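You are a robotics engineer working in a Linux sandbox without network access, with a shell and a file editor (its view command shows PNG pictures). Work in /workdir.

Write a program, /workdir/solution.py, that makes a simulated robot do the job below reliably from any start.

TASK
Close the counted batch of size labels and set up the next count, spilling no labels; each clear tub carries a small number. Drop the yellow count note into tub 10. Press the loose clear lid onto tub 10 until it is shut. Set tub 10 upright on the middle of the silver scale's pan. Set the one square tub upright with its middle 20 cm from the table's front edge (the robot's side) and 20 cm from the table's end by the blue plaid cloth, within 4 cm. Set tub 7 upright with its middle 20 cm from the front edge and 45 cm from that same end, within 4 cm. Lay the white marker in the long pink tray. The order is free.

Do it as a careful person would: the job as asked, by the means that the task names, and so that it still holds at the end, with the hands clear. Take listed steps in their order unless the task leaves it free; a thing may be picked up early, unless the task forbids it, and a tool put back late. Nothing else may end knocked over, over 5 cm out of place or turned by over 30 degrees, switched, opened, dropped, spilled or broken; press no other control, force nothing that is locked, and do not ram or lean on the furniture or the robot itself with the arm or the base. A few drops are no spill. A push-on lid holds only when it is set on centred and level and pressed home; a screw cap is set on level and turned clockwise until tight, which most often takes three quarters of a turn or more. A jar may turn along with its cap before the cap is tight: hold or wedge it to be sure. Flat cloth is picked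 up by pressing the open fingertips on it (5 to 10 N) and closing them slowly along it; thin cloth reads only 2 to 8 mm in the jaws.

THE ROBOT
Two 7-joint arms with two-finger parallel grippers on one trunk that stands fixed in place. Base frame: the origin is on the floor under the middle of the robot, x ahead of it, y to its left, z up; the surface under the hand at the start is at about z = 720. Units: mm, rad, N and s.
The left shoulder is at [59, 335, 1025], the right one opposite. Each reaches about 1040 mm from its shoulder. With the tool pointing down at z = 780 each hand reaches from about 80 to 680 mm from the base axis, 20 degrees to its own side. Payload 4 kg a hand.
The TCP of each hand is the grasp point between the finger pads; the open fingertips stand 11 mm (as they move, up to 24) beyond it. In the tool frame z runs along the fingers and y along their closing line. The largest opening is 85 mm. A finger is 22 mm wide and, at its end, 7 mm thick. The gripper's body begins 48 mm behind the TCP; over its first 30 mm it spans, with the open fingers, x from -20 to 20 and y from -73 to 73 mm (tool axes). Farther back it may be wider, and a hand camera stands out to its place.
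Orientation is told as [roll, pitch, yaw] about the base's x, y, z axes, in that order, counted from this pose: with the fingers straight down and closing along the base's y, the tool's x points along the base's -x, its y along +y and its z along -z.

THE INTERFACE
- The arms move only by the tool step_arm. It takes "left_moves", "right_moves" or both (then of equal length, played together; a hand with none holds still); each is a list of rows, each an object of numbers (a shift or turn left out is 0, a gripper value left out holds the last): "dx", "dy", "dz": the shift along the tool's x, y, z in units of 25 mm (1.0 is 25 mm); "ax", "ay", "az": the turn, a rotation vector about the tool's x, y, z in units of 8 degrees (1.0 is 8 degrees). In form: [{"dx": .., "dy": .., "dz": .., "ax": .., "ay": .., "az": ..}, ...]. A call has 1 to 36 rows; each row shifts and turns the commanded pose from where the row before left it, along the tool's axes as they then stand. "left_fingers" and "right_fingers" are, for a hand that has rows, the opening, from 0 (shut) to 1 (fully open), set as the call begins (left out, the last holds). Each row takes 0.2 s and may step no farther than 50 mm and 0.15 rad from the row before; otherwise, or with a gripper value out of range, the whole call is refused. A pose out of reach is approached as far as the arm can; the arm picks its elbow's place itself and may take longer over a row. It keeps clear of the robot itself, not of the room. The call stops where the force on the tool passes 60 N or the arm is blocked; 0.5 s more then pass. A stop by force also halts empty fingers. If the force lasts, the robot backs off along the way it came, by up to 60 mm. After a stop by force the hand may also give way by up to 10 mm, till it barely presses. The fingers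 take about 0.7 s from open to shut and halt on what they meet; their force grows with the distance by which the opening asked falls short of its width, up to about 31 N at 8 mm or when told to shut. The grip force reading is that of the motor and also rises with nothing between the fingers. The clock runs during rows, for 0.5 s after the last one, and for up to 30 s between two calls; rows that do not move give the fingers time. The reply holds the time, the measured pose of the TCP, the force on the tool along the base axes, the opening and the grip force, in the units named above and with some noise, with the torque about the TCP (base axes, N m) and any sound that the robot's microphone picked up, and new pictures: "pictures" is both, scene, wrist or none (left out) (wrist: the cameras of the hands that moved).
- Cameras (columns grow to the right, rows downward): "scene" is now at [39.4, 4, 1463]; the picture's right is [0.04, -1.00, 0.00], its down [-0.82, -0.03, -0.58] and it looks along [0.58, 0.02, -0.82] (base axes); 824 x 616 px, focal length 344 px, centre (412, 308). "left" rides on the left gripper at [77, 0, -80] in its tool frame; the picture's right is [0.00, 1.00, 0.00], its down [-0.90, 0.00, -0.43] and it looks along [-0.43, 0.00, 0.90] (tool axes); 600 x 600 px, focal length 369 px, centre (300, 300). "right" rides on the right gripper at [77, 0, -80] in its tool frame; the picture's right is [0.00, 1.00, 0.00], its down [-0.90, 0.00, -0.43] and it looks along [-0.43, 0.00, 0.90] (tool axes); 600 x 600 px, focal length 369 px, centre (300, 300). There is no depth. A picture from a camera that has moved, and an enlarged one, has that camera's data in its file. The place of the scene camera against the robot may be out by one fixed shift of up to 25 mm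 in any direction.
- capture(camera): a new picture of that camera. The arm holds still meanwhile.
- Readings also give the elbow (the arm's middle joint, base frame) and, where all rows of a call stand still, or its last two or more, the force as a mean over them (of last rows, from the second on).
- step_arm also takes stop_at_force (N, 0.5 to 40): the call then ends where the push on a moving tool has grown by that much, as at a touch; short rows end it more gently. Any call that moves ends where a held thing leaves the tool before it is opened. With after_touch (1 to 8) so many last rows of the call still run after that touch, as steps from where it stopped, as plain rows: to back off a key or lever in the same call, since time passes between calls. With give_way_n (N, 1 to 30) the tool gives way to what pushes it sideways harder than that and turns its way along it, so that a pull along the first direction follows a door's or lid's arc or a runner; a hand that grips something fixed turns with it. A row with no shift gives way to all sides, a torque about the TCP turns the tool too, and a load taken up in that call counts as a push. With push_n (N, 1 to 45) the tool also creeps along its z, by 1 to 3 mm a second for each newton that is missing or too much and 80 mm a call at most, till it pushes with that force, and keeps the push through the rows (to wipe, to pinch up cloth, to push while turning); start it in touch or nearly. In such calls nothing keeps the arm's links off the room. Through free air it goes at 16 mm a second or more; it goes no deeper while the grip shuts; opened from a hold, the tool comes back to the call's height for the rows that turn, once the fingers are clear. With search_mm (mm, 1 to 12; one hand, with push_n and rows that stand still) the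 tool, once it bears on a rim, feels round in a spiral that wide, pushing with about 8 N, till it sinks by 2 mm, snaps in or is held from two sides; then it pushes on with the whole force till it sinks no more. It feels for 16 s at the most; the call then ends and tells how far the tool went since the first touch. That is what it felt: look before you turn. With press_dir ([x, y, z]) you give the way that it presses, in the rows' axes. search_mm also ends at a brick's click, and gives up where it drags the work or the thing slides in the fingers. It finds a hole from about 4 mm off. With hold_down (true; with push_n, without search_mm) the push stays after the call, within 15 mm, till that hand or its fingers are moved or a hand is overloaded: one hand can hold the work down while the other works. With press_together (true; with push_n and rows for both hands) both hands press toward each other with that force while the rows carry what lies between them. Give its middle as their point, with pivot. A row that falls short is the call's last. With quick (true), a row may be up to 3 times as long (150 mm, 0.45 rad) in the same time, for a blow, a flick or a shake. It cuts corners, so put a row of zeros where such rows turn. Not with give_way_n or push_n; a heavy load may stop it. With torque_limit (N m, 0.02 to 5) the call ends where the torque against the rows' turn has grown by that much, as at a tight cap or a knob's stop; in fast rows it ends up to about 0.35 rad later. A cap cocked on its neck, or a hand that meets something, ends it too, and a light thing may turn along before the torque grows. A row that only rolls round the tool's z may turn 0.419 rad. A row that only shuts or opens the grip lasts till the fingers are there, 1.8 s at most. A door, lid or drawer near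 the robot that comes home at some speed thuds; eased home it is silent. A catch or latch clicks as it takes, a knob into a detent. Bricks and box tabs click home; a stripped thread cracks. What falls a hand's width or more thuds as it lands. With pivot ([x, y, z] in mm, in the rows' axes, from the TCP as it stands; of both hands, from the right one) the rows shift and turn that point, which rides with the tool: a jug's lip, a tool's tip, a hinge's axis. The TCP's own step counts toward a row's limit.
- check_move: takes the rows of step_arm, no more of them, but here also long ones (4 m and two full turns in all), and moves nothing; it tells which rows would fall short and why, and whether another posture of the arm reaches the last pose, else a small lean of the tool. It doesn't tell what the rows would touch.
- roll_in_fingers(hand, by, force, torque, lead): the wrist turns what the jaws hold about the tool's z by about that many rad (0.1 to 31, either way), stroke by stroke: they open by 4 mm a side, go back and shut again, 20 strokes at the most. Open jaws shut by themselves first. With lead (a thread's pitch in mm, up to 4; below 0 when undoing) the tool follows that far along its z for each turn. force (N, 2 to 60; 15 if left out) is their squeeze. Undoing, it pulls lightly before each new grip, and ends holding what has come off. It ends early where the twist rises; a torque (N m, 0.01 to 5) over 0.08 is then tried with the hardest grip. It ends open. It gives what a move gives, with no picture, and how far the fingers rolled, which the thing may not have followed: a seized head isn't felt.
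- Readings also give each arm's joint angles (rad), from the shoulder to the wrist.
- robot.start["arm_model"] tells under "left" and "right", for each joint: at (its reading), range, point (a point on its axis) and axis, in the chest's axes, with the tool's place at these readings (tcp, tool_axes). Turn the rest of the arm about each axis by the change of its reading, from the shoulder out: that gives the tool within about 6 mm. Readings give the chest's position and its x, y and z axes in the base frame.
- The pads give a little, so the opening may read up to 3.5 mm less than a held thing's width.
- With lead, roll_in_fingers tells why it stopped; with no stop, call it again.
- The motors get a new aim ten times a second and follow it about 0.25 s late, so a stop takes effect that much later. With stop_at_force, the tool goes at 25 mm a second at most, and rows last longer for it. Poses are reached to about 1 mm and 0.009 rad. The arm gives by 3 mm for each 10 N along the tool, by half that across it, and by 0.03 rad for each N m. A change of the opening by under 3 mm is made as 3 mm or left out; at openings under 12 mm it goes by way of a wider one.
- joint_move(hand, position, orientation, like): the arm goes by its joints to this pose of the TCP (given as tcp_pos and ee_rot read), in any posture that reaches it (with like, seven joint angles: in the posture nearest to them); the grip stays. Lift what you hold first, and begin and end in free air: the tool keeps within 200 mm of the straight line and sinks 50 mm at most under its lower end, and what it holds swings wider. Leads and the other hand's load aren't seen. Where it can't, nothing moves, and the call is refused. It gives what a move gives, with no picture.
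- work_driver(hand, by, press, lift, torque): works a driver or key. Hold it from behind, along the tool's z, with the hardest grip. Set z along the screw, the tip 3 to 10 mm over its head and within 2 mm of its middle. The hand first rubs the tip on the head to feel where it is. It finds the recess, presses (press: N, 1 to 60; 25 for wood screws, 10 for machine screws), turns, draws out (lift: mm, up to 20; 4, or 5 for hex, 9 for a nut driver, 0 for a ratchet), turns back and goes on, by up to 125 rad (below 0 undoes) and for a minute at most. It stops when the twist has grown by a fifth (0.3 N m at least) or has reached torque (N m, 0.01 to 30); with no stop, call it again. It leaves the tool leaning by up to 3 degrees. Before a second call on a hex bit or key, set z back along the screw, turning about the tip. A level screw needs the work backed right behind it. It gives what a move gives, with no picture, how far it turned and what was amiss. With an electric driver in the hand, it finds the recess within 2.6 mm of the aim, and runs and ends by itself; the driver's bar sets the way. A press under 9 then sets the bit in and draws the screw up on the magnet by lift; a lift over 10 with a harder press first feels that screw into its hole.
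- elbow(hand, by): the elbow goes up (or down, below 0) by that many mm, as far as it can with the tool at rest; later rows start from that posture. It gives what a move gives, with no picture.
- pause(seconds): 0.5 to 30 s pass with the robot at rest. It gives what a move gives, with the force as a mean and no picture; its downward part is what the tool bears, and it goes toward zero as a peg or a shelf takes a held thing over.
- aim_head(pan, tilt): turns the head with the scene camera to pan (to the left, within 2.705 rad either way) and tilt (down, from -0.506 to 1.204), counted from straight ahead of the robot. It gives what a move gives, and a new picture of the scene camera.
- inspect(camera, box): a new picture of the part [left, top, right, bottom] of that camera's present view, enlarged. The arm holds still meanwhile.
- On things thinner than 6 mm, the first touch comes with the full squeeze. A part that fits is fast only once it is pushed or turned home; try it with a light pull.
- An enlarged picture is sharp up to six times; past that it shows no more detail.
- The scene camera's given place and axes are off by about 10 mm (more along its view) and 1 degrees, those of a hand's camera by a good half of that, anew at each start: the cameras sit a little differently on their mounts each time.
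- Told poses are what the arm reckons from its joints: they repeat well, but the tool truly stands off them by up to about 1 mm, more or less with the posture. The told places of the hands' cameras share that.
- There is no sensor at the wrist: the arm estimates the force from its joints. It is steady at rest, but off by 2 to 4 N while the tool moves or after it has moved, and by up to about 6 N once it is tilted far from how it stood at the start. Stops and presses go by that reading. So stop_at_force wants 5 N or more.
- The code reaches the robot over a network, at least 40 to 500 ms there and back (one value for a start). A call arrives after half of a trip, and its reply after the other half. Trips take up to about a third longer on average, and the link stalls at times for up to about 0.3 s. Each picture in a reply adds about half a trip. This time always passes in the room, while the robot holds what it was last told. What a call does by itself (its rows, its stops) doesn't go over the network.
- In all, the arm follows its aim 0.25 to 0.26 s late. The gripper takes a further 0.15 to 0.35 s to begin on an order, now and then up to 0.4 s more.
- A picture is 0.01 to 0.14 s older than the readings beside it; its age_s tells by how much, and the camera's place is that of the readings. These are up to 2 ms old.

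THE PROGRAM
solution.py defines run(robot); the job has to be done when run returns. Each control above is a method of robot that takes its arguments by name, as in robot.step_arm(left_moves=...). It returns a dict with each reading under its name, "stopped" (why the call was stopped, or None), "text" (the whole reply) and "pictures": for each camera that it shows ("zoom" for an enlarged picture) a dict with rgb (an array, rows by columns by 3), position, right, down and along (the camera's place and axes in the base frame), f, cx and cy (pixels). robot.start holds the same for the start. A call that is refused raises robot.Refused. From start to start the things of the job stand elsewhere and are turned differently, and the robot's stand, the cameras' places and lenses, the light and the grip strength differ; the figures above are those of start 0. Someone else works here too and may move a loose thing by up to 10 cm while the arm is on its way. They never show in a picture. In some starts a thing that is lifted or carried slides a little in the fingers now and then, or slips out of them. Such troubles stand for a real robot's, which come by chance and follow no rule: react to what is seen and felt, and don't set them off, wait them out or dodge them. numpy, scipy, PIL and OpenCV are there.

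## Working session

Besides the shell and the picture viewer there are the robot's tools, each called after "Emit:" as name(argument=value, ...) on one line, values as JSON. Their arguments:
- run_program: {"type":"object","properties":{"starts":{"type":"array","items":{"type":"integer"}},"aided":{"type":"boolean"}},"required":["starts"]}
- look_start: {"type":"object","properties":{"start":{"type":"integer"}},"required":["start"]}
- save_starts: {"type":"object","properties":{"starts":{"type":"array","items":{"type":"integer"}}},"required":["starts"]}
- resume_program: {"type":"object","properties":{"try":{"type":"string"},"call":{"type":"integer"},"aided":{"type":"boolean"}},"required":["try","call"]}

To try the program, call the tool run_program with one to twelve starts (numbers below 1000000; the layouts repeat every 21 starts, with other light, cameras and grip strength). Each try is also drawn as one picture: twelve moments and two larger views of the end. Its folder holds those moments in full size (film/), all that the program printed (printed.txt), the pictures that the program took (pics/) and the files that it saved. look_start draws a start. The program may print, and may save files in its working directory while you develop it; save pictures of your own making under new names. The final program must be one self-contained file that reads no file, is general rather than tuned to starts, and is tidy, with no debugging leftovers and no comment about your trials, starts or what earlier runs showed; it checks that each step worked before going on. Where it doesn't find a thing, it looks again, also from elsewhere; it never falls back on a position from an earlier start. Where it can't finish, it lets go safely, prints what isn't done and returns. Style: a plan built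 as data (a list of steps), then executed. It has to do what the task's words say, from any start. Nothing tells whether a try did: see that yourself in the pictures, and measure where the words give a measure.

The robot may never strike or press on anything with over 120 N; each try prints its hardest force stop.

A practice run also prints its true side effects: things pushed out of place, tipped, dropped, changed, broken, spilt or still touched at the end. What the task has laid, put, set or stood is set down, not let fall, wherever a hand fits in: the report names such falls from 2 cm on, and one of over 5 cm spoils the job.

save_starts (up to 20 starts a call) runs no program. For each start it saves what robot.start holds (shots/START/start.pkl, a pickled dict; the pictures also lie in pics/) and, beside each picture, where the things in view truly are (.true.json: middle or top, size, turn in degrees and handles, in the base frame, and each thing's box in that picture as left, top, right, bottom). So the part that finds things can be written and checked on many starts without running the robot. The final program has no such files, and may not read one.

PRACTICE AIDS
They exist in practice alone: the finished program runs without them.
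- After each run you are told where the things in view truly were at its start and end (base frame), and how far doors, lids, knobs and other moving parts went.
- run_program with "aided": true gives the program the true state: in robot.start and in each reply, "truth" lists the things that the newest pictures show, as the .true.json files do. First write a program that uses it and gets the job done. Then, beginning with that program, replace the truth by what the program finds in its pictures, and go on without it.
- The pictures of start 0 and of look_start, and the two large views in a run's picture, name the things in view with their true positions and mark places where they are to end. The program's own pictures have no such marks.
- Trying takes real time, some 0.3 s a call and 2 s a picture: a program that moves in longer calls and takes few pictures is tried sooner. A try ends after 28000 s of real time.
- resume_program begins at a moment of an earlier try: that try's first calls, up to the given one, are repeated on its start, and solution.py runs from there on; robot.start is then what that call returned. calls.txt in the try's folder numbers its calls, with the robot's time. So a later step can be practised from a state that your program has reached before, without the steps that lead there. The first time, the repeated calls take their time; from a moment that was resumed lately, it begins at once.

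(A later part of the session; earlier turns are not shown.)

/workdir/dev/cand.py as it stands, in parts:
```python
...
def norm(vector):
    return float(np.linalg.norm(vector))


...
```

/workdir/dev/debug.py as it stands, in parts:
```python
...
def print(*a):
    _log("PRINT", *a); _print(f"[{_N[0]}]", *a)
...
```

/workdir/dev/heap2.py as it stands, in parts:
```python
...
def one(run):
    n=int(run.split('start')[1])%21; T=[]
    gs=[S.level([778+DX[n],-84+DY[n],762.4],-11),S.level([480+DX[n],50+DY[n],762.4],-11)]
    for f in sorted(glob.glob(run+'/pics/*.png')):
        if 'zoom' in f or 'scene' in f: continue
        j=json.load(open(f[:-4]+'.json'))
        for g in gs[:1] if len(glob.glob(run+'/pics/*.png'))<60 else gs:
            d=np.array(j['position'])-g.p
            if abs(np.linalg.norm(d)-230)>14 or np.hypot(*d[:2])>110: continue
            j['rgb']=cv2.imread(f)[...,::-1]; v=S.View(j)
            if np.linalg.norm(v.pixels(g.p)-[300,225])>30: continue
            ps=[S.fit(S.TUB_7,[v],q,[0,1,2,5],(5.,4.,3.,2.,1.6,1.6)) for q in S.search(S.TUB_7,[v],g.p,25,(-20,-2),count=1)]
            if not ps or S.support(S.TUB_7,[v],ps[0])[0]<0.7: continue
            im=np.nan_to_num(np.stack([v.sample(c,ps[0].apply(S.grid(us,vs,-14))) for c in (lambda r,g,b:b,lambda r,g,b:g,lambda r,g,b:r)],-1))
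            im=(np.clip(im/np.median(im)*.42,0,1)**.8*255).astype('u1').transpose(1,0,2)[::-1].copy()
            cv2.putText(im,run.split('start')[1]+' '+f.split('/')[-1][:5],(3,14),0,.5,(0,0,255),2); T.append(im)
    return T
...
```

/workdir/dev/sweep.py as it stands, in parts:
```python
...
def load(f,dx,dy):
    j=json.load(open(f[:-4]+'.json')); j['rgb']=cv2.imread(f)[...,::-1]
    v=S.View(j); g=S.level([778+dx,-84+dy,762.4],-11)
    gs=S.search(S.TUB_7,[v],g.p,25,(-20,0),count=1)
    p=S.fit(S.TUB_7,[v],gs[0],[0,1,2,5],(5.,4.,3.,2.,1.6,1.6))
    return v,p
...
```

View /workdir/my/ends114.png

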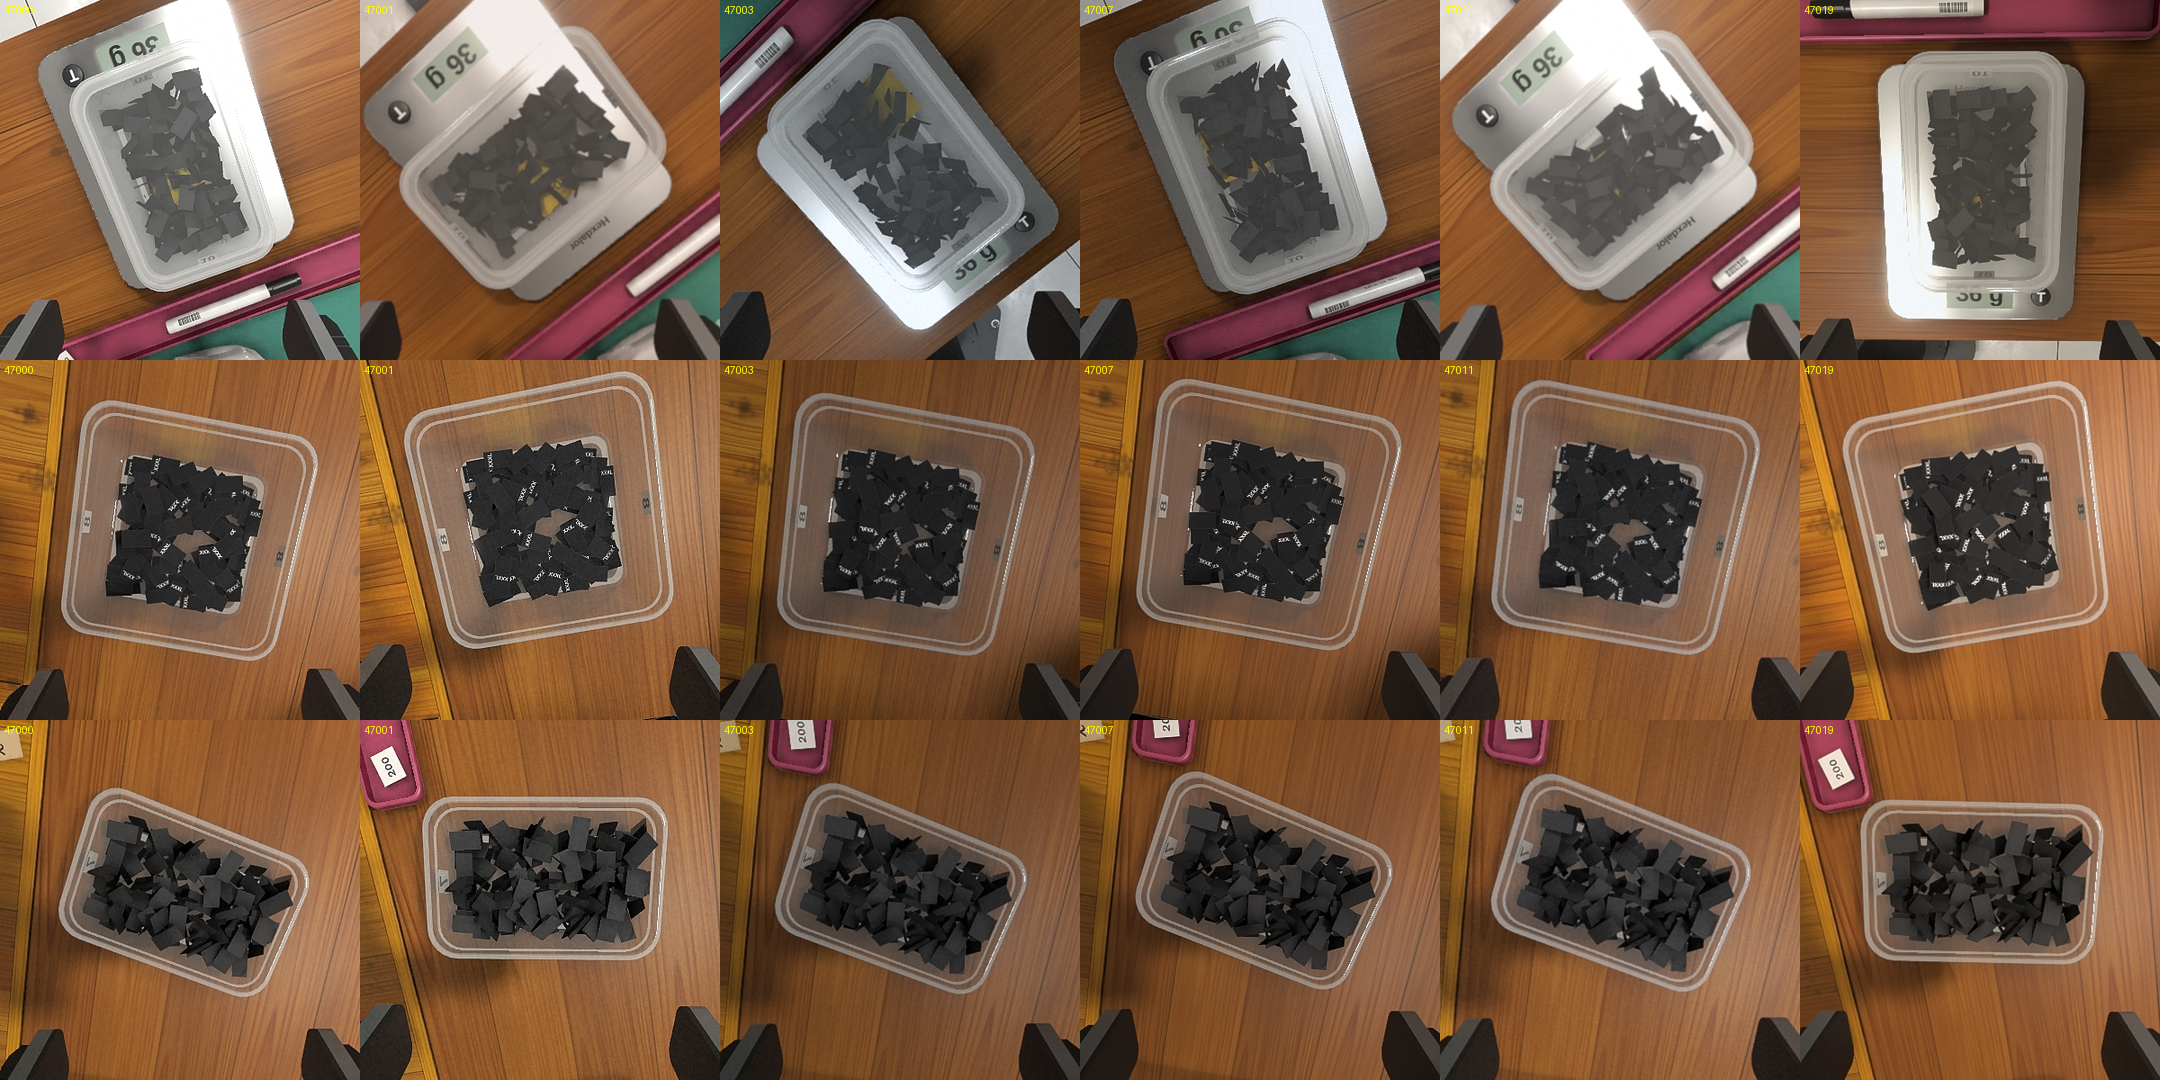

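View /workdir/my/last114.png

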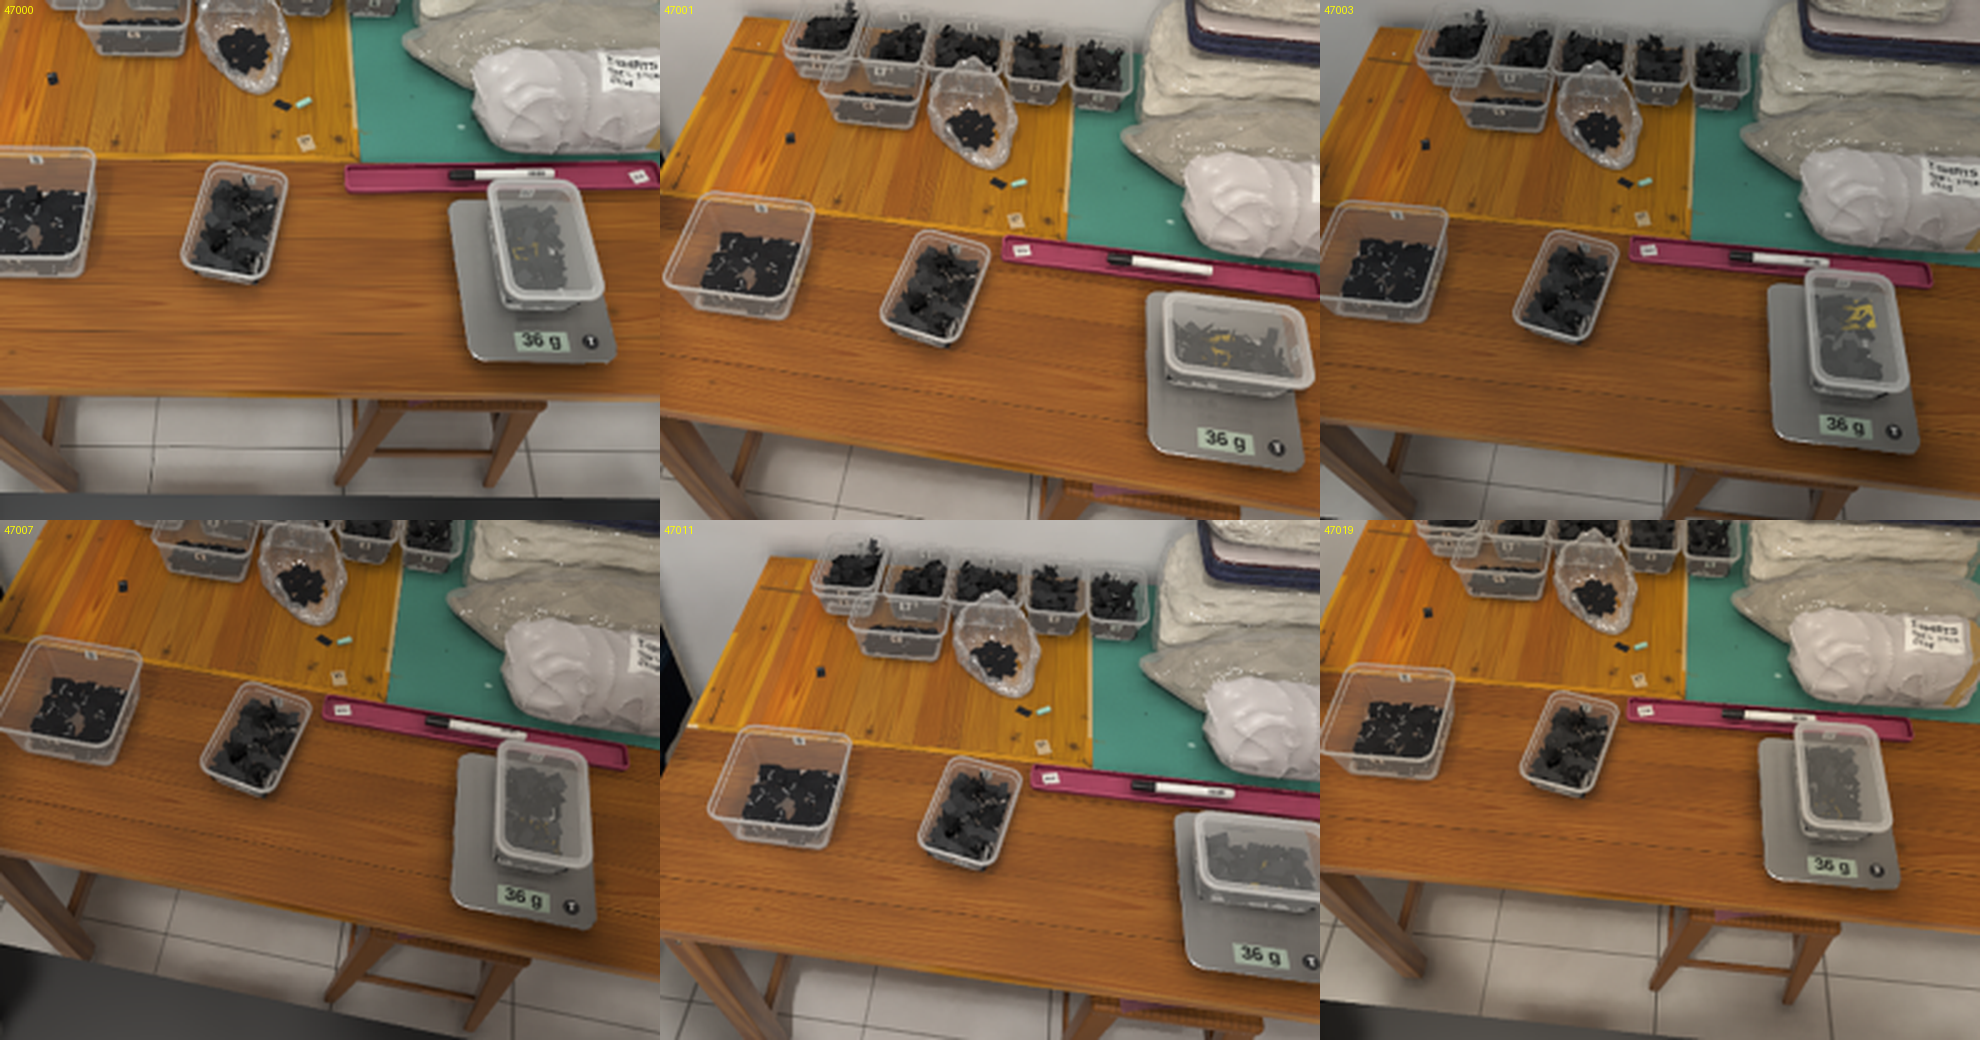

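View /workdir/my/loose114.png

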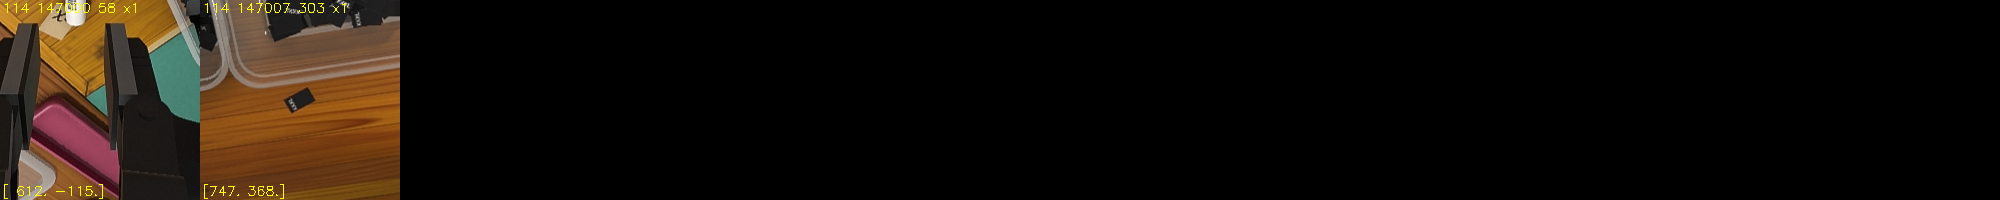

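```bash
cd /workdir && cat dev/drops.py; cat dev/seq.py; sed -n 85,175p runs/114_start147000/calls.txt | awk '{printf "%s:%s:%s  ",$1,$2,$4} END{print ""}'
```

```text
import sys,glob,json,cv2,numpy as np
out=[]
for run in sorted(r for p in sys.argv[1:] for r in glob.glob(f'/workdir/runs/{p}*')):
    fs=sorted(glob.glob(run+'/pics/*_left.png')); P=[np.array(json.load(open(f[:-4]+'.json'))['position']) for f in fs]
    k=next((i for i in range(1,len(fs)-2) if np.linalg.norm(P[i]-P[i+1])<1.5 and np.linalg.norm(P[i]-P[i+2])<1.5),None)
    if k is None: continue
    im=cv2.imread(fs[k])[150:500,20:580]; im=cv2.resize(im,(330,206),interpolation=cv2.INTER_AREA); im=(255*(im/255.)**0.7).astype('u1')
    cv2.putText(im,run.split('/')[-1].replace('start',''),(3,14),0,.5,(0,0,255),2); out.append(im)
while len(out)%6: out.append(out[0]*0)
cv2.imwrite('/workdir/my/a.png',np.vstack([np.hstack(out[i:i+6]) for i in range(0,len(out),6)])); print(len(out))
# seq.py run size cols n n n ...: program pictures side by side
import sys,glob,cv2,numpy as np
run=glob.glob(f'/workdir/runs/{sys.argv[1]}*')[0]; S,C=int(sys.argv[2]),int(sys.argv[3])
out=[]
for n in sys.argv[4:]:
    for f in sorted(glob.glob(f'{run}/pics/{int(n):03d}_*.png')):
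        im=cv2.resize(cv2.imread(f),(S,S),interpolation=cv2.INTER_AREA); cv2.putText(im,f.split('/')[-1][:5],(3,14),0,.5,(0,255,255),1); out.append(im)
while len(out)%C: out.append(out[0]*0)
cv2.imwrite('/workdir/my/a.png',np.vstack([np.hstack(out[i:i+C]) for i in range(0,len(out),C)]))
85:194.1:step_arm  86:199.1:joint_move  87:201.2:step_arm  88:202.4:step_arm  89:202.7:capture  90:204.2:step_arm  91:208.0:joint_move  92:209.8:step_arm  93:210.8:step_arm  94:212.5:step_arm  95:214.8:step_arm  96:216.1:step_arm  97:217.1:step_arm  98:218.2:step_arm  99:220.2:step_arm  100:222.9:step_arm  101:226.7:step_arm  102:227.0:capture  103:228.3:step_arm  104:230.7:step_arm  105:235.0:step_arm  106:236.4:step_arm  107:237.4:step_arm  108:238.7:step_arm  109:238.9:capture  110:243.9:pause  111:244.1:capture  112:249.1:pause  113:249.3:capture  114:254.2:pause  115:254.5:capture  116:259.4:pause  117:259.7:capture  118:264.6:pause  119:264.8:capture  120:266.6:step_arm  121:268.0:step_arm  122:270.8:joint_move  123:272.8:step_arm  124:273.1:capture  125:288.2:joint_move  126:288.5:capture  127:293.1:joint_move  128:297.0:joint_move  129:298.3:step_arm  130:298.6:capture  131:300.1:step_arm  132:302.3:joint_move  133:302.6:capture  134:309.0:joint_move  135:310.8:step_arm  136:312.0:step_arm  137:312.2:capture  138:313.8:step_arm  139:315.9:step_arm  140:317.7:step_arm  141:318.7:step_arm  142:319.9:step_arm  143:321.2:step_arm  144:322.2:step_arm  145:325.2:step_arm  146:327.9:step_arm  147:329.4:step_arm  148:329.6:capture  149:331.7:step_arm  150:332.7:step_arm  151:334.3:step_arm  152:336.0:step_arm  153:337.0:step_arm  154:338.2:step_arm  155:339.1:step_arm  156:340.1:step_arm  157:341.1:step_arm  158:342.1:step_arm  159:342.3:capture  160:347.2:pause  161:347.5:capture  162:352.4:pause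  163:352.6:capture  164:357.5:pause  165:357.8:capture  166:362.6:pause  167:362.9:capture  168:364.7:step_arm  169:366.1:step_arm  170:369.0:joint_move  171:370.8:step_arm  172:371.0:capture  173:373.0:step_arm  174:374.5:step_arm  175:374.8:capture  
```

```bash
cd /workdir && cat > dev/notes.py <<'EOF'
# notes.py run: per try, the pictures from the note's release until the lid is pressed
import sys,glob,json,cv2,numpy as np
rows=[]
for run in sorted(r for p in sys.argv[1:] for r in glob.glob(f'/workdir/runs/{p}*')):
    fs=[f for f in sorted(glob.glob(run+'/pics/*.png')) if 'zoom' not in f and 'scene' not in f]; P=[np.array(json.load(open(f[:-4]+'.json'))['position']) for f in fs]
    G=[];i=0
    while i<len(fs):
        j=i
        while j+1<len(fs) and np.linalg.norm(P[j+1]-P[i])<1.5: j+=1
        if j-i>=3: G.append((i,j))
        i=j+1
    print(run[-6:],[(int(fs[a].split('/')[-1][:3]),b-a+1) for a,b in G])
    a,b=G[0]; nxt=[g for g in G if g[0]>b+3]
    ks=[a,b,b+1,b+2,nxt[0][0]-1,nxt[0][1]+1]
    row=[]
    for k in ks:
        im=cv2.resize(cv2.imread(fs[k])[40:560,40:560],(320,320),interpolation=cv2.INTER_AREA); im=(255*(im/255.)**0.75).astype('u1')
        cv2.putText(im,run[-6:]+' '+fs[k].split('/')[-1][:5],(3,14),0,.5,(0,255,255),1); row.append(im)
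    rows.append(np.hstack(row))
cv2.imwrite('/workdir/my/a.png',np.vstack(rows))
EOF
python3 dev/notes.py 114
```

```text
147000 [(135, 6), (190, 5), (223, 5), (261, 5)]
147001 [(185, 5), (263, 5), (294, 5), (336, 5), (347, 5)]
147003 [(137, 5), (190, 5), (221, 5), (263, 5), (274, 5)]
147007 [(136, 5), (194, 5), (225, 5), (268, 5), (278, 5)]
147011 [(134, 6), (191, 5), (221, 5), (260, 5)]
147019 [(136, 5), (189, 5), (221, 5), (263, 5)]
```

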